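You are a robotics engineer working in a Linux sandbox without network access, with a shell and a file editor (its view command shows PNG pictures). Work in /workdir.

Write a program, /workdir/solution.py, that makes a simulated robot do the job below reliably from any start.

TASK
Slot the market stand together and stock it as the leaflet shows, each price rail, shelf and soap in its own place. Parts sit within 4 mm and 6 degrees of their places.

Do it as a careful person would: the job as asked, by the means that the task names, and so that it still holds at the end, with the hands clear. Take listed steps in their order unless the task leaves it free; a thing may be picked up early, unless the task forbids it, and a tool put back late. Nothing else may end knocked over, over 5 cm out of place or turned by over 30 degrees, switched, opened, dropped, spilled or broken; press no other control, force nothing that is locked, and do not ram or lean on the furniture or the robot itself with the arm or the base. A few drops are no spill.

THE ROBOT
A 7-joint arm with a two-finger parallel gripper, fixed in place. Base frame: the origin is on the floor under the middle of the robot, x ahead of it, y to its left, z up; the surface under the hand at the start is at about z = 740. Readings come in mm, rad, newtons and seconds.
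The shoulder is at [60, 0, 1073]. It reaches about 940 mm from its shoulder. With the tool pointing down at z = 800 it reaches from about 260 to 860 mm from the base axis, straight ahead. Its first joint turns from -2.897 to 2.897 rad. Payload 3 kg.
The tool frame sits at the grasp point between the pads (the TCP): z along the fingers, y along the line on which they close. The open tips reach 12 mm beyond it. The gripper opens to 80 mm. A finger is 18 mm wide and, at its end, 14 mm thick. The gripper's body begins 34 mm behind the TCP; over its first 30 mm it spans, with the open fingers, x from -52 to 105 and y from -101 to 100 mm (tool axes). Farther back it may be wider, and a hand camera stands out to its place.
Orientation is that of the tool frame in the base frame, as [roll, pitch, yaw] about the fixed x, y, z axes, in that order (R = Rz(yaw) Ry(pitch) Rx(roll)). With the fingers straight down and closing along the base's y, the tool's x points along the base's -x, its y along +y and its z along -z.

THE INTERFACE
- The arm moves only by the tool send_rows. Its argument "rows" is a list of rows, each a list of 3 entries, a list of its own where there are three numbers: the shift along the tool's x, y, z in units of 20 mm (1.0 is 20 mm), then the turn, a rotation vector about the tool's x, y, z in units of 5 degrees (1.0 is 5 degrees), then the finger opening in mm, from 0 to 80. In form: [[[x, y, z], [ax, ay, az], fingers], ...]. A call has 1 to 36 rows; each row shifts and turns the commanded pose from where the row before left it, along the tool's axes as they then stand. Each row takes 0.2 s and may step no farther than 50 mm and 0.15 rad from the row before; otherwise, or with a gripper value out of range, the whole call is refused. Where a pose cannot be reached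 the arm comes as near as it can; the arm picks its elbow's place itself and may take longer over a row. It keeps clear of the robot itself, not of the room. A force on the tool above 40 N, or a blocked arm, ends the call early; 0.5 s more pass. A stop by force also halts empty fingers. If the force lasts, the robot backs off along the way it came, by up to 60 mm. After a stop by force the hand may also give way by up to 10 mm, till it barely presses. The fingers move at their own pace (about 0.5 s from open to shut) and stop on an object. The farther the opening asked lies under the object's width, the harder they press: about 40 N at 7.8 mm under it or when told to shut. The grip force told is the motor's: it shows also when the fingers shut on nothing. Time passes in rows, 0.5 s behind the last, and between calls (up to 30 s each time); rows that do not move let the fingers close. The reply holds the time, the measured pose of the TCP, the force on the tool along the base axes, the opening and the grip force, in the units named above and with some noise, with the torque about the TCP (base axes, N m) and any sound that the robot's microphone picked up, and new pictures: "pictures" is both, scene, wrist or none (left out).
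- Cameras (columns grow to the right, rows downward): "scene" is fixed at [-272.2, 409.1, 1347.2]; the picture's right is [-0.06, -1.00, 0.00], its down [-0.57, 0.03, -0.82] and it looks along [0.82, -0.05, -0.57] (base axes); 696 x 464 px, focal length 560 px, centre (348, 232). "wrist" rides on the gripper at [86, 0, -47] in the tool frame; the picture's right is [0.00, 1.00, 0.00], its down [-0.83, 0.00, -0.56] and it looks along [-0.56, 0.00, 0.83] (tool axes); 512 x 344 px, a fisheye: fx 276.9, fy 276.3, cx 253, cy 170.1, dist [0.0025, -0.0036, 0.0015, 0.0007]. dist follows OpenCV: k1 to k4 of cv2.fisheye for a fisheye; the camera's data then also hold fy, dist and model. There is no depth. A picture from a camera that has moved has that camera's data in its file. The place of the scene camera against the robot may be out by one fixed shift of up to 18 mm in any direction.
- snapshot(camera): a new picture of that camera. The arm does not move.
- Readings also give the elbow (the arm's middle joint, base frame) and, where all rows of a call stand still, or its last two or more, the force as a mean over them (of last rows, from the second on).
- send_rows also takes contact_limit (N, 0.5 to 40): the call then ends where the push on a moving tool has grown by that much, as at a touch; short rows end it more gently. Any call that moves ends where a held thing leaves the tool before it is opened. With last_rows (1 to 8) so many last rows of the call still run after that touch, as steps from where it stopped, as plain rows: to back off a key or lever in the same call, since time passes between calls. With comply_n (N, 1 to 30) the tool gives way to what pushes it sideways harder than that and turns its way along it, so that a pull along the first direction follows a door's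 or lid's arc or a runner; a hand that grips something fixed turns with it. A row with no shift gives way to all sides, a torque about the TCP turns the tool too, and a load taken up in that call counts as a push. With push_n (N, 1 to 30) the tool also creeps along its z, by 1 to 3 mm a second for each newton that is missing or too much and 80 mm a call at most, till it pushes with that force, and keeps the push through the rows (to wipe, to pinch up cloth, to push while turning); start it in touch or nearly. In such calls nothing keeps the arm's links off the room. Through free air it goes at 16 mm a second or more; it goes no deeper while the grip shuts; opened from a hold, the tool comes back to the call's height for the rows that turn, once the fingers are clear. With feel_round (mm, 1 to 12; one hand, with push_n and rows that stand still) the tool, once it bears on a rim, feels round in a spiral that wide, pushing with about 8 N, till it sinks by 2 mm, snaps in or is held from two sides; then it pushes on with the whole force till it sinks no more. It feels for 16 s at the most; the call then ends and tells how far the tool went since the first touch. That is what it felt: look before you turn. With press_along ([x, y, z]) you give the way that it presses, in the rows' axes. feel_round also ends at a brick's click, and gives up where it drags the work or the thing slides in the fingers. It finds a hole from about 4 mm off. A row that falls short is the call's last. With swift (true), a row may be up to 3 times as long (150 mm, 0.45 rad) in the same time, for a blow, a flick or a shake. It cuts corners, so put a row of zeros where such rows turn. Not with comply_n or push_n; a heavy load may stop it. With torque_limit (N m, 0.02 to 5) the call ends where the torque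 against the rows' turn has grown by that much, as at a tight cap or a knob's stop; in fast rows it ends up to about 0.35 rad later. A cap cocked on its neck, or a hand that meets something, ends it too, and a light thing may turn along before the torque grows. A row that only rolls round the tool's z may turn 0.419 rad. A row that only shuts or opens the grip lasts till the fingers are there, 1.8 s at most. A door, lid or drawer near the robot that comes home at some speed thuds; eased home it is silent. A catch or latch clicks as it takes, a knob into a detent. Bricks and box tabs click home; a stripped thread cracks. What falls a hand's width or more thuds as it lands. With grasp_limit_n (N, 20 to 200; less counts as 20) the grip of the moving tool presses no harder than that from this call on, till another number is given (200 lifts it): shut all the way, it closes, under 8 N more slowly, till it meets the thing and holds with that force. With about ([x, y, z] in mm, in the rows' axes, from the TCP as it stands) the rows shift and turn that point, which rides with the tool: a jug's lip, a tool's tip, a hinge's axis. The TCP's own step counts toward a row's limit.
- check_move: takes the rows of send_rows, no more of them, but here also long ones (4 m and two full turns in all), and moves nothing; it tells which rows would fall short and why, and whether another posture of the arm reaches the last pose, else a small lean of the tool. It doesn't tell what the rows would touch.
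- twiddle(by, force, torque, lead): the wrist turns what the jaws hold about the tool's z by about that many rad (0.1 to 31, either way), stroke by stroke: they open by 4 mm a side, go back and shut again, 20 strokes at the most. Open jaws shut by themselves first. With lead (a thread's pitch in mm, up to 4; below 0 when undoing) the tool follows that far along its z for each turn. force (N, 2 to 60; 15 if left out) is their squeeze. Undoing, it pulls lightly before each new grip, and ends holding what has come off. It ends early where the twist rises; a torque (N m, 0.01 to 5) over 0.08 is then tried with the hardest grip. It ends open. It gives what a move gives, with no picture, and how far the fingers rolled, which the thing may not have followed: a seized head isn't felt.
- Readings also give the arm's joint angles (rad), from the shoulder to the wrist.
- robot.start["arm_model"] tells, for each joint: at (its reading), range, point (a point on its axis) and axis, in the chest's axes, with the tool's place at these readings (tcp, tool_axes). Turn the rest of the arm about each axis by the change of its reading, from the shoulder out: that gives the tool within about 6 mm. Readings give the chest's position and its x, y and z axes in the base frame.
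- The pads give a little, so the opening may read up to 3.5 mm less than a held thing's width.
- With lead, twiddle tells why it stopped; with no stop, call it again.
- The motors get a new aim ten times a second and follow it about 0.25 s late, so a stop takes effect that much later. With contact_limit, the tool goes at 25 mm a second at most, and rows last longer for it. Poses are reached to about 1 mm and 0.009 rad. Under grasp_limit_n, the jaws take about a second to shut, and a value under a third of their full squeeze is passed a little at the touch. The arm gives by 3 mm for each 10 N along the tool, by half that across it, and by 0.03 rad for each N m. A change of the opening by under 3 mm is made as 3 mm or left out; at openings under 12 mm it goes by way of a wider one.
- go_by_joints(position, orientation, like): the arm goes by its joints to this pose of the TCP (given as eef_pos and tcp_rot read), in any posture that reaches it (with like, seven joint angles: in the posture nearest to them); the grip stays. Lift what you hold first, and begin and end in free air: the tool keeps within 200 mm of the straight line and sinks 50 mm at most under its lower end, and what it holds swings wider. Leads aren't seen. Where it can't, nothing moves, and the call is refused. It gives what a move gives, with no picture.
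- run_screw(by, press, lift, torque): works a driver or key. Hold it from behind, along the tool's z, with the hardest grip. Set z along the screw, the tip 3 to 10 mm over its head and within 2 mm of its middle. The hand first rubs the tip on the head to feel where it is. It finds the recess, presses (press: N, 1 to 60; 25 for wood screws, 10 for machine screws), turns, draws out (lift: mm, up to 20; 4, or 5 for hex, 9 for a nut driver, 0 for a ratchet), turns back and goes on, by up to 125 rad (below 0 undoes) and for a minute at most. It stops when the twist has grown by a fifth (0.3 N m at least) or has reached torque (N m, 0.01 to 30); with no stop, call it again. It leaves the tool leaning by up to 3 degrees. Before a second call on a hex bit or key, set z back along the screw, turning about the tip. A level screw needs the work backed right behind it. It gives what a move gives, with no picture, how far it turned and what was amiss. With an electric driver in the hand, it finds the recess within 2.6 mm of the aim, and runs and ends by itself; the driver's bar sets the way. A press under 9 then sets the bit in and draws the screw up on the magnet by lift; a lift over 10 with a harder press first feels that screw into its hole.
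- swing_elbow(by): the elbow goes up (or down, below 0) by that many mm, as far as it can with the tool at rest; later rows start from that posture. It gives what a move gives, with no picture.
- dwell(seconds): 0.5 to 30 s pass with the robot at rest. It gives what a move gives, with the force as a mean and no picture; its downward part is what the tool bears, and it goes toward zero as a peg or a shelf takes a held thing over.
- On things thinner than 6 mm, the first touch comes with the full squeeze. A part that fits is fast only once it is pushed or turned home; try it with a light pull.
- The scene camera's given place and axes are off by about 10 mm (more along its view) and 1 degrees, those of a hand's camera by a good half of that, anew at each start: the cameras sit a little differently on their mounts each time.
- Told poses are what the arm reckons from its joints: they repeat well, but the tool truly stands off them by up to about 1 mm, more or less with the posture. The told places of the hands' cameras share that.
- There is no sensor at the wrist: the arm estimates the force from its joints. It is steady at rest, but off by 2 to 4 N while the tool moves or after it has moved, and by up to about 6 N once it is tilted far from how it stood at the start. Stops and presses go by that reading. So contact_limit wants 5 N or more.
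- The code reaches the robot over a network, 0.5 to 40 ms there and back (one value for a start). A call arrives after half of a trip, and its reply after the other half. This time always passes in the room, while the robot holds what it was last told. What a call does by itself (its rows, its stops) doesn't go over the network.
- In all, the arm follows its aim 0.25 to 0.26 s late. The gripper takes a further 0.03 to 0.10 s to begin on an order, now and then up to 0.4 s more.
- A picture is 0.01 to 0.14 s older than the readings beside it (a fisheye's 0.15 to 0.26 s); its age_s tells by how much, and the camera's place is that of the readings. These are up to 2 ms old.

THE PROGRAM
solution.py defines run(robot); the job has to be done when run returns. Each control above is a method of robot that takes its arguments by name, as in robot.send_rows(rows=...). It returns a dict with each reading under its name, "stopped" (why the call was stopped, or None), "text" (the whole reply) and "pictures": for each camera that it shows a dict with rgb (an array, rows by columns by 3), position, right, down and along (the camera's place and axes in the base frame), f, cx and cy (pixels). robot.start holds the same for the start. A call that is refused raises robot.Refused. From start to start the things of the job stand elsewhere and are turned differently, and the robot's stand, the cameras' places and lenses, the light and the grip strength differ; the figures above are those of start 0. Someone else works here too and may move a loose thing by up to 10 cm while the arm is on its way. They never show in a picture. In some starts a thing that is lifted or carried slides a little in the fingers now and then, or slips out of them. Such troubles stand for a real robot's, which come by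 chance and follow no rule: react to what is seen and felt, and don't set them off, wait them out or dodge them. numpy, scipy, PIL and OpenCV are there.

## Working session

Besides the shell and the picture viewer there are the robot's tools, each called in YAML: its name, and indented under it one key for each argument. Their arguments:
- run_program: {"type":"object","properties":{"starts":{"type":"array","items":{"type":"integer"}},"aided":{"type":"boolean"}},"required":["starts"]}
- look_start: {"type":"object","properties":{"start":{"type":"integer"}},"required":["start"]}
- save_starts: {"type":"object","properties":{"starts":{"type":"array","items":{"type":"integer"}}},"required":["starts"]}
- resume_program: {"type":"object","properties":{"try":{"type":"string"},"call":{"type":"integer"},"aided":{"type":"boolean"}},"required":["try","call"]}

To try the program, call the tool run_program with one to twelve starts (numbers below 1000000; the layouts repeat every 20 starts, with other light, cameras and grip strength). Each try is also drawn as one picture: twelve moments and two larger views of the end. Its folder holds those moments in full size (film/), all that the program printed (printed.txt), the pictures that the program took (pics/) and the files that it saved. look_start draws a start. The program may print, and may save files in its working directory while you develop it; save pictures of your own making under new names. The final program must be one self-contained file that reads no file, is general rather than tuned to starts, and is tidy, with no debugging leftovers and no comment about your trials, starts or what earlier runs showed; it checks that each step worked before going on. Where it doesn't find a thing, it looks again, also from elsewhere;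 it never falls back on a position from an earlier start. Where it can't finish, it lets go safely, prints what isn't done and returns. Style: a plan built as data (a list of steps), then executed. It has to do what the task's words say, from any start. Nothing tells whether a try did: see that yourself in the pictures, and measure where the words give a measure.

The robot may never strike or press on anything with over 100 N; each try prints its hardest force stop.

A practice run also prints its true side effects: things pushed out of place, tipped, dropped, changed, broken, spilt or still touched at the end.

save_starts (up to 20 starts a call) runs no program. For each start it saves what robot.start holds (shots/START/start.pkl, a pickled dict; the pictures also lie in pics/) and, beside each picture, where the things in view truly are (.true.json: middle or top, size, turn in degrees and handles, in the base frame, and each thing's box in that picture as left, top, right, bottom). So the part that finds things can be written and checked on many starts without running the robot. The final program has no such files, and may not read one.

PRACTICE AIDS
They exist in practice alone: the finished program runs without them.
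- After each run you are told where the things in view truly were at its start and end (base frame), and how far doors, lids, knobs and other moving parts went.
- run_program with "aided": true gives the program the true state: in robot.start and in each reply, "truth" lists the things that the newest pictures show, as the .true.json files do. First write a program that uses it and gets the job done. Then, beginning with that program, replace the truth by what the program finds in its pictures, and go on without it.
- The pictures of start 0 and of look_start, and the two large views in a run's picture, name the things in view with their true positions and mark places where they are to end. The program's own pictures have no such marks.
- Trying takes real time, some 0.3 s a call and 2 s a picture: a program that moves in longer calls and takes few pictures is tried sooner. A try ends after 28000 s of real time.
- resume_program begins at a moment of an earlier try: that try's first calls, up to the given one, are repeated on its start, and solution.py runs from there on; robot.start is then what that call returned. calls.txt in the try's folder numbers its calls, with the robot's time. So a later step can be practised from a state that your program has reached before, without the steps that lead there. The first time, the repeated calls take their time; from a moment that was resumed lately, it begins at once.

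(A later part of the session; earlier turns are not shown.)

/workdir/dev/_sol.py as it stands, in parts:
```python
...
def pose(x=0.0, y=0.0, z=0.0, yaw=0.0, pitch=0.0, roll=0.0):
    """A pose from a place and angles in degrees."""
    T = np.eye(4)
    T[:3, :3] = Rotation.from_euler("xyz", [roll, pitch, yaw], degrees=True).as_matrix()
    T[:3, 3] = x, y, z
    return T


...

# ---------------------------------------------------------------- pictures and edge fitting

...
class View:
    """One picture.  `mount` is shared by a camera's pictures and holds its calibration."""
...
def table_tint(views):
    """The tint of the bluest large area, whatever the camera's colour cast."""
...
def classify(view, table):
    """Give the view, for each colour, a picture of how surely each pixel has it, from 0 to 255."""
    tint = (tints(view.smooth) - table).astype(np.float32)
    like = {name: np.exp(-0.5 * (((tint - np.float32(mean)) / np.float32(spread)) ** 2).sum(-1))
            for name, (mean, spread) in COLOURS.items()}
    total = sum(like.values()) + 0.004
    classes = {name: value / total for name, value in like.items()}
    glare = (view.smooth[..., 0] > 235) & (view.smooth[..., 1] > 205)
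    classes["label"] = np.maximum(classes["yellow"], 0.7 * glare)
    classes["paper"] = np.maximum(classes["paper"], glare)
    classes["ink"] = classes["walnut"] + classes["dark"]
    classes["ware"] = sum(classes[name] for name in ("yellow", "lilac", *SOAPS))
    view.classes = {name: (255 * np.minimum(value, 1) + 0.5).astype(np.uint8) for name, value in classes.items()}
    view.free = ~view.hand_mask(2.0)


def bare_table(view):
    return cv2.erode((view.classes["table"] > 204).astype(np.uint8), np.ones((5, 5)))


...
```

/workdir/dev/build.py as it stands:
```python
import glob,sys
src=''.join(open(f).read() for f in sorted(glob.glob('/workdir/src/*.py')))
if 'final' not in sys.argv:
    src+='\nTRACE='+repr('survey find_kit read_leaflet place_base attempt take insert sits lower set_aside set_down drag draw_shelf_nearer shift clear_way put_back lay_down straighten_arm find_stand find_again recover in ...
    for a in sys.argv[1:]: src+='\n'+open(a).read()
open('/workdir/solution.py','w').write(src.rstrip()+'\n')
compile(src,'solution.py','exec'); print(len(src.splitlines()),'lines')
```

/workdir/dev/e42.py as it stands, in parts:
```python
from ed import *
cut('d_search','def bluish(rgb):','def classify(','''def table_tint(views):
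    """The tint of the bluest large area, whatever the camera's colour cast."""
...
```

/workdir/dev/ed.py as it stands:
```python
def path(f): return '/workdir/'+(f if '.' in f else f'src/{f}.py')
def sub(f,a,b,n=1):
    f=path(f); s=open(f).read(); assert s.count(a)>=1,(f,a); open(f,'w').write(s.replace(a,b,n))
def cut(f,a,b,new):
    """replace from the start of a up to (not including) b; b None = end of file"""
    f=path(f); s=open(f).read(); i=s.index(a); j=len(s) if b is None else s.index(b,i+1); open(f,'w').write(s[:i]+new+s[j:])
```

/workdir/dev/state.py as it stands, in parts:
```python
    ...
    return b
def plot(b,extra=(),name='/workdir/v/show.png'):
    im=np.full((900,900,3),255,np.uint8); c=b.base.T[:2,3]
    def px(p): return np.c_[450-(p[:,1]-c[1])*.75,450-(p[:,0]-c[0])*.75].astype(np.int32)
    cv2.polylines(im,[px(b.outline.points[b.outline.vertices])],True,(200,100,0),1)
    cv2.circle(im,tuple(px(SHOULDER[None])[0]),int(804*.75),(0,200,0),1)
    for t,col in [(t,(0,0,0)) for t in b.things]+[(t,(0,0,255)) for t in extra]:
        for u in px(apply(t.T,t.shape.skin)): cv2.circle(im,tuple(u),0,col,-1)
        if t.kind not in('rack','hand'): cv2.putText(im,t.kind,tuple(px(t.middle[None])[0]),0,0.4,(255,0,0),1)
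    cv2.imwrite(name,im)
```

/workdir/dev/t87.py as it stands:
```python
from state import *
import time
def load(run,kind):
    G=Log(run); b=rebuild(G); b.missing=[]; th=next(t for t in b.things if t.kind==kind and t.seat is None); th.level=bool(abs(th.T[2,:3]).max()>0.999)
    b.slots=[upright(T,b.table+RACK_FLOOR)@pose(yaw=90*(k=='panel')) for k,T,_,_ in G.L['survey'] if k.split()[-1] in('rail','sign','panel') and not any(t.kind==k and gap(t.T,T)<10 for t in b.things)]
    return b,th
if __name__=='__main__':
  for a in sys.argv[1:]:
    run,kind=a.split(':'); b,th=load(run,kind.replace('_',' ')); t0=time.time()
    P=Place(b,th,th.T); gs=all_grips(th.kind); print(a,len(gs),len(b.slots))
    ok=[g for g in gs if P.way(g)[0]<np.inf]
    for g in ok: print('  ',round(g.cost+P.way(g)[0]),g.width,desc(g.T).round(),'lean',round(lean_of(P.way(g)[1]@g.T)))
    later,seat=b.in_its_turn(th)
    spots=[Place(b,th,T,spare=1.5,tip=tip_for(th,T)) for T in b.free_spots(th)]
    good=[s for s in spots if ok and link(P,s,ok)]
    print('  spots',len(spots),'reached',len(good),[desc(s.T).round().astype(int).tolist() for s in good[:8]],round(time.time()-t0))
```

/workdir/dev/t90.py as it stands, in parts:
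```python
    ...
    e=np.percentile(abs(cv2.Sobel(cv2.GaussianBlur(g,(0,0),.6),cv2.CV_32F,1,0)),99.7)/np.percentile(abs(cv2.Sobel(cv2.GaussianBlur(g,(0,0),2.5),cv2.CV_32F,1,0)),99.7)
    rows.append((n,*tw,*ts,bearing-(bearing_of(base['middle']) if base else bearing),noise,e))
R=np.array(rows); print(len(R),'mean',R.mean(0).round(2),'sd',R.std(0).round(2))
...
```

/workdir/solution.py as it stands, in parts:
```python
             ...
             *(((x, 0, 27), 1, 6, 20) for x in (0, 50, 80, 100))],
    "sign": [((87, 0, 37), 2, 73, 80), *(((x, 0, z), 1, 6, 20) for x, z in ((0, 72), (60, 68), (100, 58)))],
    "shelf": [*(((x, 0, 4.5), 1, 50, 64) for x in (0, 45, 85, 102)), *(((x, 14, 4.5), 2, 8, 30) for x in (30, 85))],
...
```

save_starts:
  starts: [1060,1061,1062,1063,1064,1065,1066,1067,1068,1069,1070,1071,1072,1073,1074,1075,1076,1077,1078,1079]

```text
shots/1060: start.pkl, pics/000_scene.true.json, pics/000_wrist.true.json
shots/1061: start.pkl, pics/000_scene.true.json, pics/000_wrist.true.json
shots/1062: start.pkl, pics/000_scene.true.json, pics/000_wrist.true.json
shots/1063: start.pkl, pics/000_scene.true.json, pics/000_wrist.true.json
shots/1064: start.pkl, pics/000_scene.true.json, pics/000_wrist.true.json
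shots/1065: start.pkl, pics/000_scene.true.json, pics/000_wrist.true.json
shots/1066: start.pkl, pics/000_scene.true.json, pics/000_wrist.true.json
shots/1067: start.pkl, pics/000_scene.true.json, pics/000_wrist.true.json
shots/1068: start.pkl, pics/000_scene.true.json, pics/000_wrist.true.json
shots/1069: start.pkl, pics/000_scene.true.json, pics/000_wrist.true.json
shots/1070: start.pkl, pics/000_scene.true.json, pics/000_wrist.true.json
shots/1071: start.pkl, pics/000_scene.true.json, pics/000_wrist.true.json
shots/1072: start.pkl, pics/000_scene.true.json, pics/000_wrist.true.json
shots/1073: start.pkl, pics/000_scene.true.json, pics/000_wrist.true.json
shots/1074: start.pkl, pics/000_scene.true.json, pics/000_wrist.true.json
shots/1075: start.pkl, pics/000_scene.true.json, pics/000_wrist.true.json
shots/1076: start.pkl, pics/000_scene.true.json, pics/000_wrist.true.json
shots/1077: start.pkl, pics/000_scene.true.json, pics/000_wrist.true.json
shots/1078: start.pkl, pics/000_scene.true.json, pics/000_wrist.true.json
shots/1079: start.pkl, pics/000_scene.true.json, pics/000_wrist.true.json
```

save_starts:
  starts: [1080,1081,1082,1083,1084,1085,1086,1087,1088,1089,1090,1091,1092,1093,1094,1095,1096,1097,1098,1099]

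```text
shots/1080: start.pkl, pics/000_scene.true.json, pics/000_wrist.true.json
shots/1081: start.pkl, pics/000_scene.true.json, pics/000_wrist.true.json
shots/1082: start.pkl, pics/000_scene.true.json, pics/000_wrist.true.json
shots/1083: start.pkl, pics/000_scene.true.json, pics/000_wrist.true.json
shots/1084: start.pkl, pics/000_scene.true.json, pics/000_wrist.true.json
shots/1085: start.pkl, pics/000_scene.true.json, pics/000_wrist.true.json
shots/1086: start.pkl, pics/000_scene.true.json, pics/000_wrist.true.json
shots/1087: start.pkl, pics/000_scene.true.json, pics/000_wrist.true.json
shots/1088: start.pkl, pics/000_scene.true.json, pics/000_wrist.true.json
shots/1089: start.pkl, pics/000_scene.true.json, pics/000_wrist.true.json
shots/1090: start.pkl, pics/000_scene.true.json, pics/000_wrist.true.json
shots/1091: start.pkl, pics/000_scene.true.json, pics/000_wrist.true.json
shots/1092: start.pkl, pics/000_scene.true.json, pics/000_wrist.true.json
shots/1093: start.pkl, pics/000_scene.true.json, pics/000_wrist.true.json
shots/1094: start.pkl, pics/000_scene.true.json, pics/000_wrist.true.json
shots/1095: start.pkl, pics/000_scene.true.json, pics/000_wrist.true.json
shots/1096: start.pkl, pics/000_scene.true.json, pics/000_wrist.true.json
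shots/1097: start.pkl, pics/000_scene.true.json, pics/000_wrist.true.json
shots/1098: start.pkl, pics/000_scene.true.json, pics/000_wrist.true.json
shots/1099: start.pkl, pics/000_scene.true.json, pics/000_wrist.true.json
```

```bash
cd /workdir/dev; head -c 400 ../shots/1000/pics/000_scene.true.json; echo; sed -i "s/base\['middle'\]/next(v for k,v in base.items() if k.startswith(('middle','top','cent')))/" t90.py; python t90.py
```

```text
{"time_s": 0.0, "things": [{"name": "stand base", "centre": [605.0, 392.0, 750.0], "size": [244.0, 200.0, 20.0], "yaw": -45.0, "tilt": 0, "foot_top_z": [740.0, 760.0], "box": [336, 185, 471, 293]}, {"name": "stepped side panel", "centre": [782.0, 270.0, 839.0], "size": [6.0, 180.0, 191.0], "yaw": -61.0, "tilt": 0, "foot_top_z": [744.0, 935.0], "box": [426, 227, 543, 305]}, {"name": "stepped side p
120 mean [876.17  -0.09   0.06   4.88  -0.1    0.06   4.86   0.2    0.75   2.31] sd [388.49   0.03   0.02   0.15   0.03   0.02   0.14   3.3    0.25   0.24]
w blue [(1096, -0.05), (2, 0.04), (1063, 0.06), (1004, 0.27), (1013, 0.28), (1025, 0.29)]
w green [(1053, -0.11), (1090, -0.1), (1098, -0.08), (1021, 0.02), (1031, 0.02), (1096, 0.05)]
w lum [(1010, 4.46), (1090, 4.5), (1043, 4.53), (15, 5.13), (1048, 5.16), (1077, 5.18)]
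s blue [(1011, -0.02), (1034, -0.01), (1042, -0.0), (1081, 0.26), (1024, 0.28), (1097, 0.28)]
s lum [(1086, 4.58), (1090, 4.59), (1052, 4.6), (1030, 5.15), (1048, 5.16), (15, 5.21)]
bearing [(1097, -6.34), (1062, -6.28), (1077, -5.77), (1086, 10.57), (1012, 11.47), (1026, 12.16)]
noise [(16, 0.36), (1096, 0.4), (1062, 0.42), (1034, 1.28), (1083, 1.29), (1068, 1.31)]
sharp [(1088, 1.76), (1032, 1.77), (1090, 1.88), (1083, 2.8), (1046, 2.83), (1037, 2.9)]
```

```bash
cd /workdir/dev; cat > t91.py <<'E'
from state import *
import pickle
ims=[]
for a in sys.argv[1:]:
    n,c=a.split(':'); st=pickle.load(open(f'/workdir/shots/{n}/start.pkl','rb')); v=View(st['pictures']['scene' if c=='s' else 'wrist'],tool=pose(0,0,3000))
    t=table_tint([v]); classify(v,t); im=v.rgb[...,::-1].copy(); m=bare_table(v); e=cv2.morphologyEx(m,cv2.MORPH_GRADIENT,np.ones((3,3)))>0; im[e]=(0,0,255)
    im=cv2.resize(im,(420,282)); cv2.putText(im,f'{a} {t.round(2)}',(4,16),0,.5,(0,255,255),2); ims.append(im)
while len(ims)%4: ims.append(ims[0]*0)
cv2.imwrite('/workdir/v/show.png',np.vstack([np.hstack(ims[i:i+4]) for i in range(0,len(ims),4)]))
E
python t91.py 1096:w 1096:s 1011:s 1034:s 1042:s 1090:w 1010:w 1088:w
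```

```text
(no output)
```

View /workdir/v/show.png

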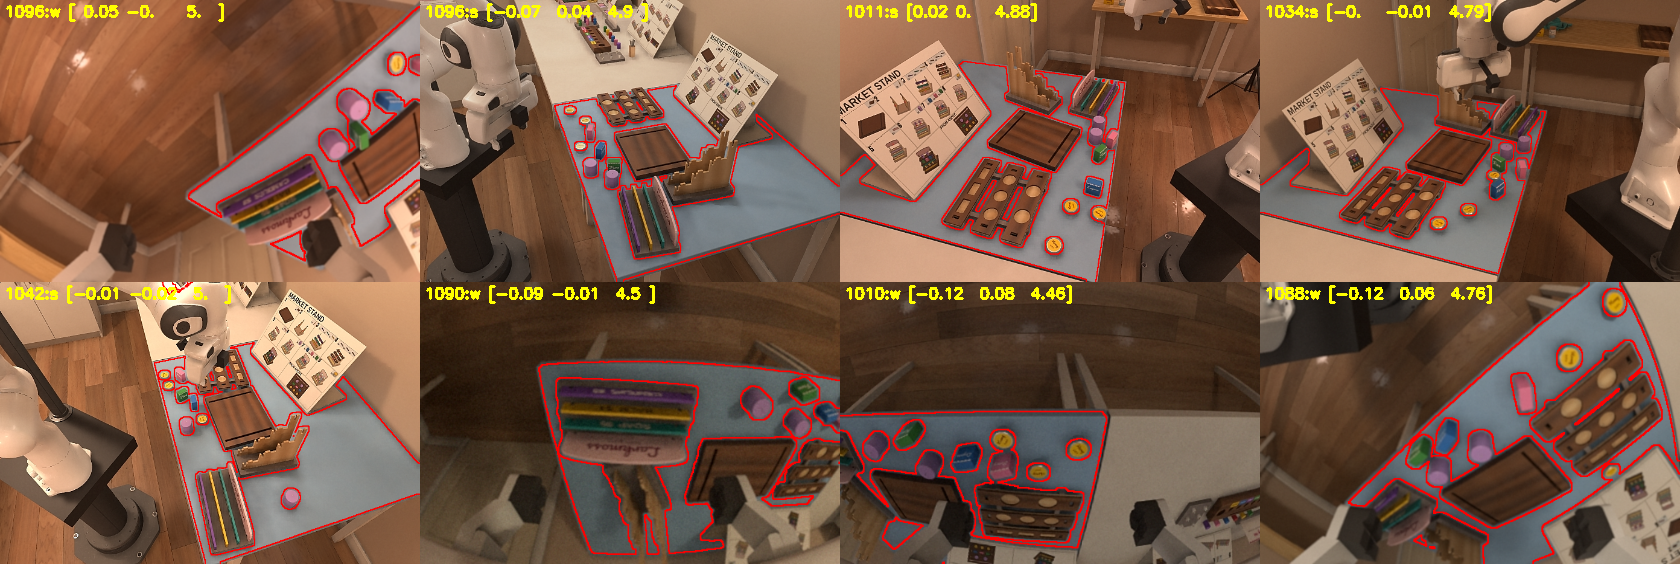

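```bash
cd /workdir/dev; python - <<'E'
from ed import *
sub('d_search','''    classes["paper"] = np.maximum(classes["paper"], glare)
''','''    classes["paper"], classes["table"] = np.maximum(classes["paper"], glare), classes["table"] * ~glare
''')
E
sed -n '/^def plate_shape/,/^def shelf_shape/p' ../src/b_shapes.py | head -30; grep -n "^SIGN_\|^RAIL_\|^PLATE\|^RACK_FLOOR" ../src/b_shapes.py; cat inject.py; cat drops.py; python t73.py 2>/dev/null | grep -i "sign" | head
```

```text
def plate_shape(colour, height, notch, arch=0.0):
    """A price rail or the sign: a plate along x with two notches in its lower edge."""
    foot = [(-112, 0)]
    for x in (-GROOVE_X, GROOVE_X):
        foot += [(x - 3.3, 0), (x - 3.3, notch), (x + 3.3, notch), (x + 3.3, 0)]
    xs = 112 * np.cos(np.linspace(0, np.pi, 13 if arch else 2))
    zs = height - arch * (1 - np.sqrt(1 - (xs / 112) ** 2))
    boxes = [[(x1, -3, 0), (x0, 3, min(z0, z1))] for x0, x1, z0, z1 in zip(xs, xs[1:], zs, zs[1:])]
    edges = prism(np.array(foot + [(112, 0)] + list(zip(xs, zs))), 1, -3, 3, least=12)
    brow = height - arch - 2
    inside = lattice((-109, 0, brow), (109, 0, brow), 6)
    if arch:
        inside = np.vstack([inside, lattice((-50, 0, height - 5), (50, 0, height - 5), 10)])
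    beyond = np.array([(s * x, 0, brow) for s in (-1, 1) for x in (116, 120, 124)])
    return Shape(boxes, edges, [(colour, inside, 1.0), (colour, beyond, -0.2)], colour=colour)


def shelf_shape(ware):
9:RAIL_HEIGHT, SIGN_HEIGHT, SIGN_NOTCH = 34.0, 80.0, 16.0
294:RAIL_COLOUR = {"tin": "yellow", "soap": "teal", "candle": "purple"}

# ======== dev only: drops on purpose, to practise recovery.  DROPS[layout] = [(kind, share of the carry)]
_LAYOUTS = np.array([[605.0, 392.0], [557.0, 427.0], [469.0, 479.0], [499.0, 488.0], [463.0, 392.0], [533.0, 413.0], [559.0, 326.0], [602.0, 519.0], [494.0, 492.0], [496.0, 421.0], [765.0, -9.0], [497.0, 524.0], [539.0, 379.0], [552.0, 489.0], [511.0, 445.0], [619.0, 481.0], [696.0, 331.0], [435.0, 544.0], [783.0, -132.0], [540.0, 526.0]])
_getattr = _Proxy.__getattr__
def _inject(s, n):
    call = _getattr(s, n)
    if n != 'send_rows': return call
    if not _B[0] or not _B[0].base: return call
    if 'todo' not in s.__dict__:
        s.todo = list(DROPS.get(int(np.linalg.norm(_LAYOUTS - _B[0].base.T[:2, 3], axis=1).argmin()), []))
    def rows_call(**k):
        b = _B[0]; rows = k['rows']
        hit = [d for d in s.todo if b.held and d[0] == b.held.kind]
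        if hit and len(rows) > 7 and 'contact_limit' not in k:
            s.todo.remove(hit[0]); i = int(hit[0][1] * (len(rows) - 2))
            P('INJECT', hit[0], i, len(rows))
            call(rows=[r if j < i else [r[0], r[1], min(80, b.grasp.width + 8)] for j, r in enumerate(rows[:i + 2])], pictures='none')
            return call(rows=[[[0, 0, 0], [0, 0, 0], 0]] * 4, pictures='none')
        return call(**k)
    return rows_call
_Proxy.__getattr__ = _inject
DROPS = {15: [('tin shelf', .7), ('tin', .7)], 16: [('soap shelf', .7), ('pink soap', .6)], 17: [('soap shelf', .4), ('tin', .5)],
         18: [('tin shelf', .5), ('candle', .6)], 19: [('soap shelf', .85), ('blue soap', .7)], 0: [('tin shelf', .85), ('tin', .85)],
         1: [('soap rail', .7), ('green soap', .5)], 2: [('sign', .5), ('tin', .6)], 3: [('tin shelf', .4), ('candle rail', .8)], 4: [('soap shelf', .6), ('tin', .3)]}
024_start83 486  sign row 4  found [ 826.  307.  740.   -0.    0. -102.] r 825 | calls 945
```

```bash
cd /workdir/dev; python - <<'E'
from ed import *
sub('g_grips','''"sign": [((87, 0, 37), 2, 73, 80),''','''"sign": [((80, 0, 37), 2, 74.5, 80),''')
E
echo "DROPS = {12: [('sign', .5)], 5: [('sign', .6)], 17: [('sign', .4)]}" > drops.py; cd ..; python dev/build.py dev/drops.py dev/inject.py; cd dev; python t87.py 027_start116:sign | tail -5 | cut -c1-200
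```

```text
2468 lines
   18 74.5 [ 80. -12.  37. -90.   0.  22.] lean 15
   15 74.5 [ 80.  -2.  37. -90.   0.  22.] lean 15
   19 74.5 [ 80. -13.  37. -90.   0.  30.] lean 22
   16 74.5 [ 80.  -2.  37. -90.   0.  30.] lean 22
  spots 127 reached 13 [[814, 185, 857, -41, 90, 0], [848, 145, 857, -41, 90, 0], [871, 30, 857, -53, -90, 0], [840, 70, 857, -53, -90, 0], [901, -9, 857, -53, -90, 0], [818, -9, 857, -52, -90, 0], [7<sys>:0: UserWarning: Gimbal lock detected. Setting third angle to zero since it is not possible to uniquely determine all angles.
```

run_program:
  starts: [131,1096,1090,1010,1077,1088,1032,1068,1025,1037]

```text
start 131: the program ran to its end; ended at 1203 s after 820 calls; force stops 1, the hardest at 40 N; side effects: none; picture: runs/039_start131/film.png
truly, at the start (base frame, mm): stand base middle [497.0, 524.0, 750.0], turned -147.0 degrees; stepped side panel middle [694.0, 447.0, 839.0], turned -61.0 degrees; stepped side panel middle [719.0, 401.0, 839.0], turned -61.0 degrees; price rail middle [576.0, 197.0, 761.0], turned -56.0 degrees; price rail middle [604.0, 215.0, 761.0], turned -56.0 degrees; price rail middle [549.0, 178.0, 761.0], turned -56.0 degrees; arched sign middle [631.0, 234.0, 784.0], turned -56.0 degrees; tin shelf middle [322.0, 724.0, 758.0], turned -47.0 degrees; soap shelf middle [381.0, 778.0, 758.0], turned -47.0 degrees; candle shelf middle [263.0, 670.0, 758.0], turned -47.0 degrees; balm tin middle [126.0, 669.0, 751.0], turned -167.0 degrees; guest soap middle [318.0, 389.0, 763.0], turned 108.0 degrees; balm tin middle [199.0, 575.0, 751.0], turned -23.0 degrees; guest soap middle [347.0, 318.0, 763.0], turned -62.0 degrees; balm tin middle [144.0, 522.0, 751.0], turned 27.0 degrees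; guest soap middle [219.0, 486.0, 763.0], turned 38.0 degrees
truly, at the end (base frame, mm): stand base middle [498.0, 522.0, 750.0], turned -146.0 degrees; stepped side panel middle [578.0, 575.0, 840.0], turned 34.0 degrees; stepped side panel middle [418.0, 469.0, 840.0], turned 34.0 degrees; price rail middle [542.0, 454.0, 779.0], turned -146.0 degrees; price rail middle [513.0, 498.0, 819.0], turned -147.0 degrees; price rail middle [485.0, 541.0, 859.0], turned -147.0 degrees; arched sign middle [454.0, 586.0, 941.0], turned -147.0 degrees; tin shelf middle [534.0, 468.0, 800.0], turned 34.0 degrees; soap shelf middle [505.0, 512.0, 840.0], turned 33.0 degrees; candle shelf middle [476.0, 555.0, 880.0], turned -147.0 degrees; balm tin middle [485.0, 434.0, 811.0], turned 152.0 degrees; guest soap middle [455.0, 479.0, 863.0], turned -147.0 degrees; balm tin middle [585.0, 500.0, 811.0], turned -67.0 degrees; guest soap middle [505.0, 512.0, 863.0], turned 33.0 degrees; balm tin middle [534.0, 467.0, 811.0], turned -30.0 degrees; guest soap middle [555.0, 545.0, 863.0], turned 33.0 degrees
[820] The stand is built and stocked.
done 17/17 calls 820 pics 150 real 1697s cpu 186s mem 1098

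start 1096: the program ran to its end; ended at 1131 s after 756 calls; force stops 0; side effects: none; picture: runs/039_start1096/film.png
truly, at the start (base frame, mm): stand base middle [696.0, 331.0, 750.0], turned -46.0 degrees; stepped side panel middle [882.0, 243.0, 839.0], turned -49.0 degrees; stepped side panel middle [916.0, 203.0, 839.0], turned -49.0 degrees; price rail middle [794.0, 21.0, 761.0], turned -53.0 degrees; price rail middle [821.0, 41.0, 761.0], turned -53.0 degrees; price rail middle [768.0, 1.0, 761.0], turned -53.0 degrees; arched sign middle [847.0, 61.0, 784.0], turned -53.0 degrees; tin shelf middle [491.0, 565.0, 758.0], turned -44.0 degrees; soap shelf middle [546.0, 622.0, 758.0], turned -44.0 degrees; candle shelf middle [435.0, 507.0, 758.0], turned -44.0 degrees; balm tin middle [464.0, 227.0, 751.0], turned 29.0 degrees; guest soap middle [622.0, 182.0, 763.0], turned -152.0 degrees; balm tin middle [301.0, 413.0, 751.0], turned -162.0 degrees; guest soap middle [454.0, 314.0, 763.0], turned 111.0 degrees; balm tin middle [395.0, 376.0, 751.0], turned 71.0 degrees; guest soap middle [542.0, 233.0, 763.0], turned -84.0 degrees
truly, at the end (base frame, mm): stand base middle [697.0, 334.0, 750.0], turned -46.0 degrees; stepped side panel middle [630.0, 403.0, 840.0], turned -46.0 degrees; stepped side panel middle [763.0, 265.0, 840.0], turned -46.0 degrees; price rail middle [638.0, 277.0, 779.0], turned -46.0 degrees; price rail middle [675.0, 313.0, 819.0], turned 134.0 degrees; price rail middle [713.0, 350.0, 859.0], turned -46.0 degrees; arched sign middle [752.0, 388.0, 941.0], turned -46.0 degrees; tin shelf middle [650.0, 288.0, 800.0], turned -46.0 degrees; soap shelf middle [687.0, 324.0, 840.0], turned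 -46.0 degrees; candle shelf middle [725.0, 361.0, 880.0], turned -46.0 degrees; balm tin middle [691.0, 244.0, 811.0], turned -61.0 degrees; guest soap middle [645.0, 369.0, 863.0], turned 134.0 degrees; balm tin middle [649.0, 287.0, 811.0], turned 77.0 degrees; guest soap middle [686.0, 325.0, 863.0], turned 134.0 degrees; balm tin middle [607.0, 330.0, 811.0], turned -35.0 degrees; guest soap middle [729.0, 282.0, 863.0], turned -46.0 degrees
[756] The stand is built and stocked.
done 17/17 calls 756 pics 137 real 1638s cpu 177s mem 858

start 1090: the program ran to its end; ended at 1294 s after 869 calls; force stops 0; side effects: none; picture: runs/039_start1090/film.png
truly, at the start (base frame, mm): stand base middle [765.0, -9.0, 750.0], turned -91.0 degrees; stepped side panel middle [797.0, -235.0, 839.0], turned -69.0 degrees; stepped side panel middle [815.0, -284.0, 839.0], turned -69.0 degrees; price rail middle [578.0, -292.0, 761.0], turned -94.0 degrees; price rail middle [611.0, -294.0, 761.0], turned -94.0 degrees; price rail middle [545.0, -290.0, 761.0], turned -94.0 degrees; arched sign middle [644.0, -296.0, 784.0], turned -94.0 degrees; tin shelf middle [790.0, 279.0, 758.0], turned -96.0 degrees; soap shelf middle [869.0, 270.0, 758.0], turned -96.0 degrees; candle shelf middle [710.0, 287.0, 758.0], turned -96.0 degrees; balm tin middle [556.0, 383.0, 751.0], turned 38.0 degrees; guest soap middle [524.0, 65.0, 763.0], turned -68.0 degrees; balm tin middle [613.0, 311.0, 751.0], turned -82.0 degrees; guest soap middle [595.0, 244.0, 763.0], turned -72.0 degrees; balm tin middle [535.0, 251.0, 751.0], turned 152.0 degrees; guest soap middle [576.0, 176.0, 763.0], turned 103.0 degrees
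truly, at the end (base frame, mm): stand base middle [767.0, -9.0, 750.0], turned -91.0 degrees; stepped side panel middle [768.0, 87.0, 840.0], turned -91.0 degrees; stepped side panel middle [765.0, -105.0, 840.0], turned -91.0 degrees; price rail middle [686.0, -8.0, 779.0], turned -91.0 degrees; price rail middle [738.0, -9.0, 819.0], turned -91.0 degrees; price rail middle [790.0, -9.0, 859.0], turned -91.0 degrees; arched sign middle [844.0, -10.0, 941.0], turned 89.0 degrees; tin shelf middle [701.0, -8.0, 800.0], turned -91.0 degrees; soap shelf middle [753.0, -9.0, 840.0], turned -91.0 degrees; candle shelf middle [806.0, -10.0, 880.0], turned -91.0 degrees; balm tin middle [700.0, -8.0, 811.0], turned -95.0 degrees; guest soap middle [755.0, 51.0, 863.0], turned -91.0 degrees; balm tin middle [701.0, 52.0, 811.0], turned 173.0 degrees; guest soap middle [753.0, -8.0, 863.0], turned -91.0 degrees; balm tin middle [700.0, -68.0, 811.0], turned 31.0 degrees; guest soap middle [752.0, -68.0, 863.0], turned 89.0 degrees
[394] candle shelf: it has slipped out of the fingers
[758] tin: it has slipped out of the fingers
[869] The stand is built and stocked.
done 17/17 calls 869 pics 154 real 1758s cpu 197s mem 899

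start 1010: the program ran to its end; ended at 1034 s after 551 calls; force stops 0; side effects: none; picture: runs/039_start1010/film.png
truly, at the start (base frame, mm): stand base middle [765.0, -9.0, 750.0], turned -91.0 degrees; stepped side panel middle [797.0, -235.0, 839.0], turned -69.0 degrees; stepped side panel middle [815.0, -284.0, 839.0], turned -69.0 degrees; price rail middle [578.0, -292.0, 761.0], turned -94.0 degrees; price rail middle [611.0, -294.0, 761.0], turned -94.0 degrees; price rail middle [545.0, -290.0, 761.0], turned -94.0 degrees; arched sign middle [644.0, -296.0, 784.0], turned -94.0 degrees; tin shelf middle [790.0, 279.0, 758.0], turned -96.0 degrees; soap shelf middle [869.0, 270.0, 758.0], turned -96.0 degrees; candle shelf middle [710.0, 287.0, 758.0], turned -96.0 degrees; balm tin middle [556.0, 383.0, 751.0], turned 38.0 degrees; guest soap middle [524.0, 65.0, 763.0], turned -68.0 degrees; balm tin middle [613.0, 311.0, 751.0], turned -82.0 degrees; guest soap middle [595.0, 244.0, 763.0], turned -72.0 degrees; balm tin middle [535.0, 251.0, 751.0], turned 152.0 degrees; guest soap middle [576.0, 176.0, 763.0], turned 103.0 degrees
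truly, at the end (base frame, mm): stand base middle [758.0, -16.0, 750.0], turned -93.0 degrees; stepped side panel middle [764.0, 80.0, 840.0], turned -93.0 degrees; stepped side panel middle [754.0, -111.0, 840.0], turned -93.0 degrees; price rail middle [678.0, -11.0, 779.0], turned -93.0 degrees; price rail middle [730.0, -14.0, 819.0], turned -93.0 degrees; price rail middle [782.0, -16.0, 859.0], turned -93.0 degrees; arched sign middle [835.0, -249.0, 800.0], turned -159.0 degrees; tin shelf middle [704.0, -14.0, 825.0], turned -93.0 degrees; soap shelf middle [869.0, 270.0, 758.0], turned -96.0 degrees; candle shelf middle [710.0, 287.0, 758.0], turned -96.0 degrees; balm tin middle [556.0, 383.0, 751.0], turned 38.0 degrees; guest soap middle [524.0, 65.0, 763.0], turned -68.0 degrees; balm tin middle [613.0, 311.0, 751.0], turned -82.0 degrees; guest soap middle [595.0, 244.0, 763.0], turned -72.0 degrees; balm tin middle [535.0, 251.0, 751.0], turned 152.0 degrees; guest soap middle [576.0, 176.0, 763.0], turned 103.0 degrees
[132] The panel doesn't sit right.
[353] tin shelf: it has slipped out of the fingers
[394] tin shelf: the tin shelf can't be reached
[415] tin shelf: the tin shelf can't be reached
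[434] tin shelf: the tin shelf can't be reached
[453] tin shelf: the tin shelf can't be reached
[551] Not done: tin shelf (lowest tabs), soap shelf (middle tabs), candle shelf (top tabs), sign (posts), candle (pocket 1 of the top shelf), candle (pocket 2 of the top shelf), green soap (pocket 1 of the middle shelf), pink soap (pocket 2 of the middle shelf), blue soap (pocket 3 of the middle shelf), tin (pocket 1 of the lowest shelf), tin (pocket 2 of the lowest shelf), tin (pocket 3 of the lowest shelf)
done 5/17 calls 551 pics 124 real 1639s cpu 383s mem 918

start 1077: the program ran to its end; ended at 1264 s after 703 calls; force stops 1, the hardest at 40 N; side effects: none; picture: runs/039_start1077/film.png
truly, at the start (base frame, mm): stand base middle [435.0, 544.0, 750.0], turned -129.0 degrees; stepped side panel middle [646.0, 405.0, 839.0], turned -41.0 degrees; stepped side panel middle [685.0, 372.0, 839.0], turned -41.0 degrees; price rail middle [512.0, 199.0, 761.0], turned -40.0 degrees; price rail middle [533.0, 225.0, 761.0], turned -40.0 degrees; price rail middle [491.0, 174.0, 761.0], turned -40.0 degrees; arched sign middle [554.0, 250.0, 784.0], turned -40.0 degrees; tin shelf middle [267.0, 752.0, 758.0], turned -43.0 degrees; soap shelf middle [321.0, 810.0, 758.0], turned -43.0 degrees; candle shelf middle [212.0, 694.0, 758.0], turned -43.0 degrees; balm tin middle [54.0, 635.0, 751.0], turned -22.0 degrees; guest soap middle [249.0, 369.0, 763.0], turned -48.0 degrees; balm tin middle [21.0, 580.0, 751.0], turned 123.0 degrees; guest soap middle [330.0, 333.0, 763.0], turned -172.0 degrees; balm tin middle [203.0, 552.0, 751.0], turned 48.0 degrees; guest soap middle [189.0, 454.0, 763.0], turned 35.0 degrees
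truly, at the end (base frame, mm): stand base middle [435.0, 544.0, 750.0], turned -129.0 degrees; stepped side panel middle [495.0, 619.0, 840.0], turned 51.0 degrees; stepped side panel middle [375.0, 469.0, 840.0], turned 51.0 degrees; price rail middle [498.0, 494.0, 779.0], turned -129.0 degrees; price rail middle [457.0, 526.0, 819.0], turned 51.0 degrees; price rail middle [417.0, 559.0, 859.0], turned -129.0 degrees; arched sign middle [525.0, 304.0, 756.0], turned -106.0 degrees; tin shelf middle [486.0, 503.0, 800.0], turned 51.0 degrees; soap shelf middle [445.0, 536.0, 840.0], turned 51.0 degrees; candle shelf middle [404.0, 568.0, 880.0], turned -129.0 degrees; balm tin middle [54.0, 635.0, 751.0], turned -22.0 degrees; guest soap middle [249.0, 369.0, 763.0], turned -48.0 degrees; balm tin middle [21.0, 580.0, 751.0], turned 123.0 degrees; guest soap middle [330.0, 333.0, 763.0], turned -172.0 degrees; balm tin middle [203.0, 552.0, 751.0], turned 48.0 degrees; guest soap middle [189.0, 454.0, 763.0], turned 35.0 degrees
[126] tin rail: it has slipped out of the fingers
[484] sign: the sign is nowhere to be seen
[503] sign: the sign can't be reached
[524] sign: the fingers missed the sign
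[550] sign: the sign isn't where it was
[570] sign: the fingers missed the sign
[703] Not done: sign (posts), candle (pocket 1 of the top shelf), candle (pocket 2 of the top shelf), green soap (pocket 1 of the middle shelf), pink soap (pocket 2 of the middle shelf), blue soap (pocket 3 of the middle shelf), tin (pocket 1 of the lowest shelf), tin (pocket 2 of the lowest shelf), tin (pocket 3 of the lowest shelf)
done 8/17 calls 703 pics 142 real 1707s cpu 322s mem 1376

start 1088: the program ran to its end; ended at 1467 s after 955 calls; force stops 0; side effects: none; picture: runs/039_start1088/film.png
truly, at the start (base frame, mm): stand base middle [494.0, 492.0, 750.0], turned -48.0 degrees; stepped side panel middle [695.0, 373.0, 839.0], turned -46.0 degrees; stepped side panel middle [731.0, 335.0, 839.0], turned -46.0 degrees; price rail middle [589.0, 179.0, 761.0], turned -43.0 degrees; price rail middle [611.0, 203.0, 761.0], turned -43.0 degrees; price rail middle [566.0, 155.0, 761.0], turned -43.0 degrees; arched sign middle [634.0, 227.0, 784.0], turned -43.0 degrees; tin shelf middle [284.0, 668.0, 758.0], turned -43.0 degrees; soap shelf middle [339.0, 726.0, 758.0], turned -43.0 degrees; candle shelf middle [230.0, 609.0, 758.0], turned -43.0 degrees; balm tin middle [67.0, 622.0, 751.0], turned 139.0 degrees; guest soap middle [359.0, 304.0, 763.0], turned 137.0 degrees; balm tin middle [436.0, 746.0, 751.0], turned 141.0 degrees; guest soap middle [232.0, 486.0, 763.0], turned -167.0 degrees; balm tin middle [168.0, 556.0, 751.0], turned 9.0 degrees; guest soap middle [320.0, 359.0, 763.0], turned 150.0 degrees
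truly, at the end (base frame, mm): stand base middle [491.0, 512.0, 750.0], turned -42.0 degrees; stepped side panel middle [563.0, 448.0, 840.0], turned -42.0 degrees; stepped side panel middle [420.0, 576.0, 840.0], turned -42.0 degrees; price rail middle [438.0, 452.0, 779.0], turned -42.0 degrees; price rail middle [473.0, 490.0, 819.0], turned -42.0 degrees; price rail middle [507.0, 529.0, 859.0], turned -42.0 degrees; arched sign middle [544.0, 570.0, 941.0], turned -42.0 degrees; tin shelf middle [448.0, 463.0, 800.0], turned -42.0 degrees; soap shelf middle [482.0, 503.0, 840.0], turned -42.0 degrees; candle shelf middle [518.0, 541.0, 880.0], turned -42.0 degrees; balm tin middle [402.0, 503.0, 811.0], turned 8.0 degrees; guest soap middle [438.0, 544.0, 863.0], turned 138.0 degrees; balm tin middle [447.0, 462.0, 811.0], turned -111.0 degrees; guest soap middle [482.0, 502.0, 863.0], turned 138.0 degrees; balm tin middle [492.0, 423.0, 811.0], turned -143.0 degrees; guest soap middle [528.0, 463.0, 863.0], turned 138.0 degrees
[391] candle shelf: the stand has been moved
[459] candle shelf: the stand has been moved
[864] tin: the tin isn't where it was
[955] The stand is built and stocked.
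done 17/17 calls 955 pics 181 real 2194s cpu 276s mem 1018

start 1032: the program ran to its end; ended at 2211 s after 1240 calls; force stops 0; side effects: none; picture: runs/039_start1032/film.png
truly, at the start (base frame, mm): stand base middle [539.0, 379.0, 750.0], turned -39.0 degrees; stepped side panel middle [672.0, 213.0, 839.0], turned -43.0 degrees; stepped side panel middle [711.0, 177.0, 839.0], turned -43.0 degrees; price rail middle [578.0, 15.0, 761.0], turned -43.0 degrees; price rail middle [600.0, 39.0, 761.0], turned -43.0 degrees; price rail middle [555.0, -9.0, 761.0], turned -43.0 degrees; arched sign middle [623.0, 63.0, 784.0], turned -43.0 degrees; tin shelf middle [279.0, 527.0, 758.0], turned -44.0 degrees; soap shelf middle [335.0, 584.0, 758.0], turned -44.0 degrees; candle shelf middle [224.0, 469.0, 758.0], turned -44.0 degrees; balm tin middle [93.0, 482.0, 751.0], turned -152.0 degrees; guest soap middle [379.0, 255.0, 763.0], turned -39.0 degrees; balm tin middle [212.0, 355.0, 751.0], turned -72.0 degrees; guest soap middle [358.0, 336.0, 763.0], turned -97.0 degrees; balm tin middle [280.0, 254.0, 751.0], turned 104.0 degrees; guest soap middle [514.0, 205.0, 763.0], turned -45.0 degrees
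truly, at the end (base frame, mm): stand base middle [537.0, 376.0, 750.0], turned -43.0 degrees; stepped side panel middle [608.0, 311.0, 840.0], turned -43.0 degrees; stepped side panel middle [466.0, 441.0, 840.0], turned -43.0 degrees; price rail middle [482.0, 316.0, 779.0], turned 137.0 degrees; price rail middle [517.0, 354.0, 819.0], turned -43.0 degrees; price rail middle [553.0, 393.0, 859.0], turned 137.0 degrees; arched sign middle [590.0, 433.0, 941.0], turned -43.0 degrees; tin shelf middle [493.0, 328.0, 800.0], turned -43.0 degrees; soap shelf middle [528.0, 365.0, 840.0], turned -43.0 degrees; candle shelf middle [563.0, 404.0, 880.0], turned -42.0 degrees; balm tin middle [447.0, 368.0, 811.0], turned 124.0 degrees; guest soap middle [485.0, 406.0, 863.0], turned -42.0 degrees; balm tin middle [492.0, 327.0, 811.0], turned 148.0 degrees; guest soap middle [529.0, 366.0, 863.0], turned -43.0 degrees; balm tin middle [576.0, 171.0, 751.0], turned -146.0 degrees; guest soap middle [573.0, 324.0, 863.0], turned -42.0 degrees
[50] panel: it has slipped out of the fingers
[176] tin rail: it has slipped out of the fingers
[430] candle shelf: it has slipped out of the fingers
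[518] sign: the fingers missed the sign
[548] sign: the sign isn't where it was
[869] tin: the tin has shifted in the fingers
[1240] Not done: tin (pocket 3 of the lowest shelf)
done 16/17 calls 1240 pics 252 real 2646s cpu 534s mem 933

start 1068: the program ran to its end; ended at 1028 s after 751 calls; force stops 0; side effects: none; picture: runs/039_start1068/film.png
truly, at the start (base frame, mm): stand base middle [494.0, 492.0, 750.0], turned -48.0 degrees; stepped side panel middle [695.0, 373.0, 839.0], turned -46.0 degrees; stepped side panel middle [731.0, 335.0, 839.0], turned -46.0 degrees; price rail middle [589.0, 179.0, 761.0], turned -43.0 degrees; price rail middle [611.0, 203.0, 761.0], turned -43.0 degrees; price rail middle [566.0, 155.0, 761.0], turned -43.0 degrees; arched sign middle [634.0, 227.0, 784.0], turned -43.0 degrees; tin shelf middle [284.0, 668.0, 758.0], turned -43.0 degrees; soap shelf middle [339.0, 726.0, 758.0], turned -43.0 degrees; candle shelf middle [230.0, 609.0, 758.0], turned -43.0 degrees; balm tin middle [67.0, 622.0, 751.0], turned 139.0 degrees; guest soap middle [359.0, 304.0, 763.0], turned 137.0 degrees; balm tin middle [436.0, 746.0, 751.0], turned 141.0 degrees; guest soap middle [232.0, 486.0, 763.0], turned -167.0 degrees; balm tin middle [168.0, 556.0, 751.0], turned 9.0 degrees; guest soap middle [320.0, 359.0, 763.0], turned 150.0 degrees
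truly, at the end (base frame, mm): stand base middle [495.0, 494.0, 750.0], turned -47.0 degrees; stepped side panel middle [560.0, 423.0, 840.0], turned -47.0 degrees; stepped side panel middle [430.0, 564.0, 840.0], turned -47.0 degrees; price rail middle [436.0, 438.0, 779.0], turned -47.0 degrees; price rail middle [474.0, 473.0, 819.0], turned -47.0 degrees; price rail middle [512.0, 509.0, 859.0], turned -47.0 degrees; arched sign middle [552.0, 546.0, 941.0], turned -47.0 degrees; tin shelf middle [447.0, 449.0, 800.0], turned -47.0 degrees; soap shelf middle [485.0, 484.0, 840.0], turned -47.0 degrees; candle shelf middle [524.0, 520.0, 880.0], turned -47.0 degrees; balm tin middle [446.0, 448.0, 811.0], turned 2.0 degrees; guest soap middle [445.0, 528.0, 863.0], turned 133.0 degrees; balm tin middle [487.0, 404.0, 811.0], turned 154.0 degrees; guest soap middle [485.0, 485.0, 863.0], turned 133.0 degrees; balm tin middle [406.0, 492.0, 811.0], turned -114.0 degrees; guest soap middle [526.0, 439.0, 863.0], turned 133.0 degrees
[751] The stand is built and stocked.
done 17/17 calls 751 pics 135 real 1502s cpu 165s mem 1036

start 1025: the program ran to its end; ended at 1007 s after 484 calls; force stops 0; side effects: none; picture: runs/039_start1025/film.png
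truly, at the start (base frame, mm): stand base middle [533.0, 413.0, 750.0], turned -46.0 degrees; stepped side panel middle [705.0, 282.0, 839.0], turned -47.0 degrees; stepped side panel middle [740.0, 244.0, 839.0], turned -47.0 degrees; price rail middle [611.0, 79.0, 761.0], turned -53.0 degrees; price rail middle [638.0, 99.0, 761.0], turned -53.0 degrees; price rail middle [585.0, 59.0, 761.0], turned -53.0 degrees; arched sign middle [664.0, 119.0, 784.0], turned -53.0 degrees; tin shelf middle [335.0, 615.0, 758.0], turned -44.0 degrees; soap shelf middle [390.0, 673.0, 758.0], turned -44.0 degrees; candle shelf middle [280.0, 557.0, 758.0], turned -44.0 degrees; balm tin middle [140.0, 558.0, 751.0], turned -47.0 degrees; guest soap middle [182.0, 525.0, 763.0], turned 138.0 degrees; balm tin middle [187.0, 424.0, 751.0], turned -25.0 degrees; guest soap middle [294.0, 453.0, 763.0], turned 163.0 degrees; balm tin middle [138.0, 473.0, 751.0], turned -26.0 degrees; guest soap middle [268.0, 360.0, 763.0], turned 3.0 degrees
truly, at the end (base frame, mm): stand base middle [532.0, 412.0, 750.0], turned -46.0 degrees; stepped side panel middle [598.0, 342.0, 841.0], turned -46.0 degrees; stepped side panel middle [466.0, 481.0, 840.0], turned -46.0 degrees; price rail middle [473.0, 356.0, 779.0], turned -46.0 degrees; price rail middle [511.0, 392.0, 819.0], turned -47.0 degrees; price rail middle [549.0, 428.0, 859.0], turned -46.0 degrees; arched sign middle [793.0, 115.0, 743.0], turned -93.0 degrees; tin shelf middle [340.0, 450.0, 761.0], turned -45.0 degrees; soap shelf middle [390.0, 673.0, 758.0], turned -44.0 degrees; candle shelf middle [280.0, 557.0, 758.0], turned -43.0 degrees; balm tin middle [140.0, 558.0, 751.0], turned -47.0 degrees; guest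 soap middle [182.0, 525.0, 763.0], turned 138.0 degrees; balm tin middle [187.0, 424.0, 751.0], turned -25.0 degrees; guest soap middle [289.0, 450.0, 763.0], turned 155.0 degrees; balm tin middle [138.0, 473.0, 751.0], turned -26.0 degrees; guest soap middle [268.0, 360.0, 763.0], turned 3.0 degrees
[127] tin rail: it has slipped out of the fingers
[288] tin shelf: it has slipped out of the fingers
[329] tin shelf: the tin shelf can't be reached
[348] tin shelf: the tin shelf can't be reached
[367] tin shelf: the tin shelf can't be reached
[386] tin shelf: the tin shelf can't be reached
[484] Not done: tin shelf (lowest tabs), soap shelf (middle tabs), candle shelf (top tabs), sign (posts), candle (pocket 1 of the top shelf), candle (pocket 2 of the top shelf), green soap (pocket 1 of the middle shelf), pink soap (pocket 2 of the middle shelf), blue soap (pocket 3 of the middle shelf), tin (pocket 1 of the lowest shelf), tin (pocket 2 of the lowest shelf), tin (pocket 3 of the lowest sh
done 5/17 calls 484 pics 113 real 1675s cpu 430s mem 1164

start 1037: the program ran to its end; ended at 1107 s after 650 calls; force stops 2, the hardest at 40 N; side effects: none; picture: runs/039_start1037/film.png
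truly, at the start (base frame, mm): stand base middle [435.0, 544.0, 750.0], turned -129.0 degrees; stepped side panel middle [646.0, 405.0, 839.0], turned -41.0 degrees; stepped side panel middle [685.0, 372.0, 839.0], turned -41.0 degrees; price rail middle [512.0, 199.0, 761.0], turned -40.0 degrees; price rail middle [533.0, 225.0, 761.0], turned -40.0 degrees; price rail middle [491.0, 174.0, 761.0], turned -40.0 degrees; arched sign middle [554.0, 250.0, 784.0], turned -40.0 degrees; tin shelf middle [267.0, 752.0, 758.0], turned -43.0 degrees; soap shelf middle [321.0, 810.0, 758.0], turned -43.0 degrees; candle shelf middle [212.0, 694.0, 758.0], turned -43.0 degrees; balm tin middle [54.0, 635.0, 751.0], turned -22.0 degrees; guest soap middle [249.0, 369.0, 763.0], turned -48.0 degrees; balm tin middle [21.0, 580.0, 751.0], turned 123.0 degrees; guest soap middle [330.0, 333.0, 763.0], turned -172.0 degrees; balm tin middle [203.0, 552.0, 751.0], turned 48.0 degrees; guest soap middle [189.0, 454.0, 763.0], turned 35.0 degrees
truly, at the end (base frame, mm): stand base middle [435.0, 544.0, 750.0], turned -129.0 degrees; stepped side panel middle [495.0, 619.0, 840.0], turned 51.0 degrees; stepped side panel middle [376.0, 469.0, 840.0], turned 51.0 degrees; price rail middle [499.0, 493.0, 779.0], turned -129.0 degrees; price rail middle [458.0, 525.0, 819.0], turned 52.0 degrees; price rail middle [418.0, 558.0, 859.0], turned -129.0 degrees; arched sign middle [468.0, 353.0, 753.0], turned -139.0 degrees; tin shelf middle [486.0, 502.0, 800.0], turned 52.0 degrees; soap shelf middle [446.0, 535.0, 840.0], turned 51.0 degrees; candle shelf middle [405.0, 569.0, 880.0], turned -128.0 degrees; balm tin middle [54.0, 635.0, 751.0], turned -22.0 degrees; guest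 soap middle [249.0, 369.0, 763.0], turned -48.0 degrees; balm tin middle [21.0, 580.0, 751.0], turned 123.0 degrees; guest soap middle [330.0, 333.0, 763.0], turned -172.0 degrees; balm tin middle [203.0, 552.0, 751.0], turned 48.0 degrees; guest soap middle [189.0, 454.0, 763.0], turned 35.0 degrees
[126] tin rail: it has slipped out of the fingers
[423] sign: the fingers missed the sign
[447] sign: the sign isn't where it was
[467] sign: the fingers missed the sign
[497] sign: the sign isn't where it was
[517] sign: the fingers missed the sign
[650] Not done: sign (posts), candle (pocket 1 of the top shelf), candle (pocket 2 of the top shelf), green soap (pocket 1 of the middle shelf), pink soap (pocket 2 of the middle shelf), blue soap (pocket 3 of the middle shelf), tin (pocket 1 of the lowest shelf), tin (pocket 2 of the lowest shelf), tin (pocket 3 of the lowest shelf)
done 8/17 calls 650 pics 121 real 1540s cpu 265s mem 969
```

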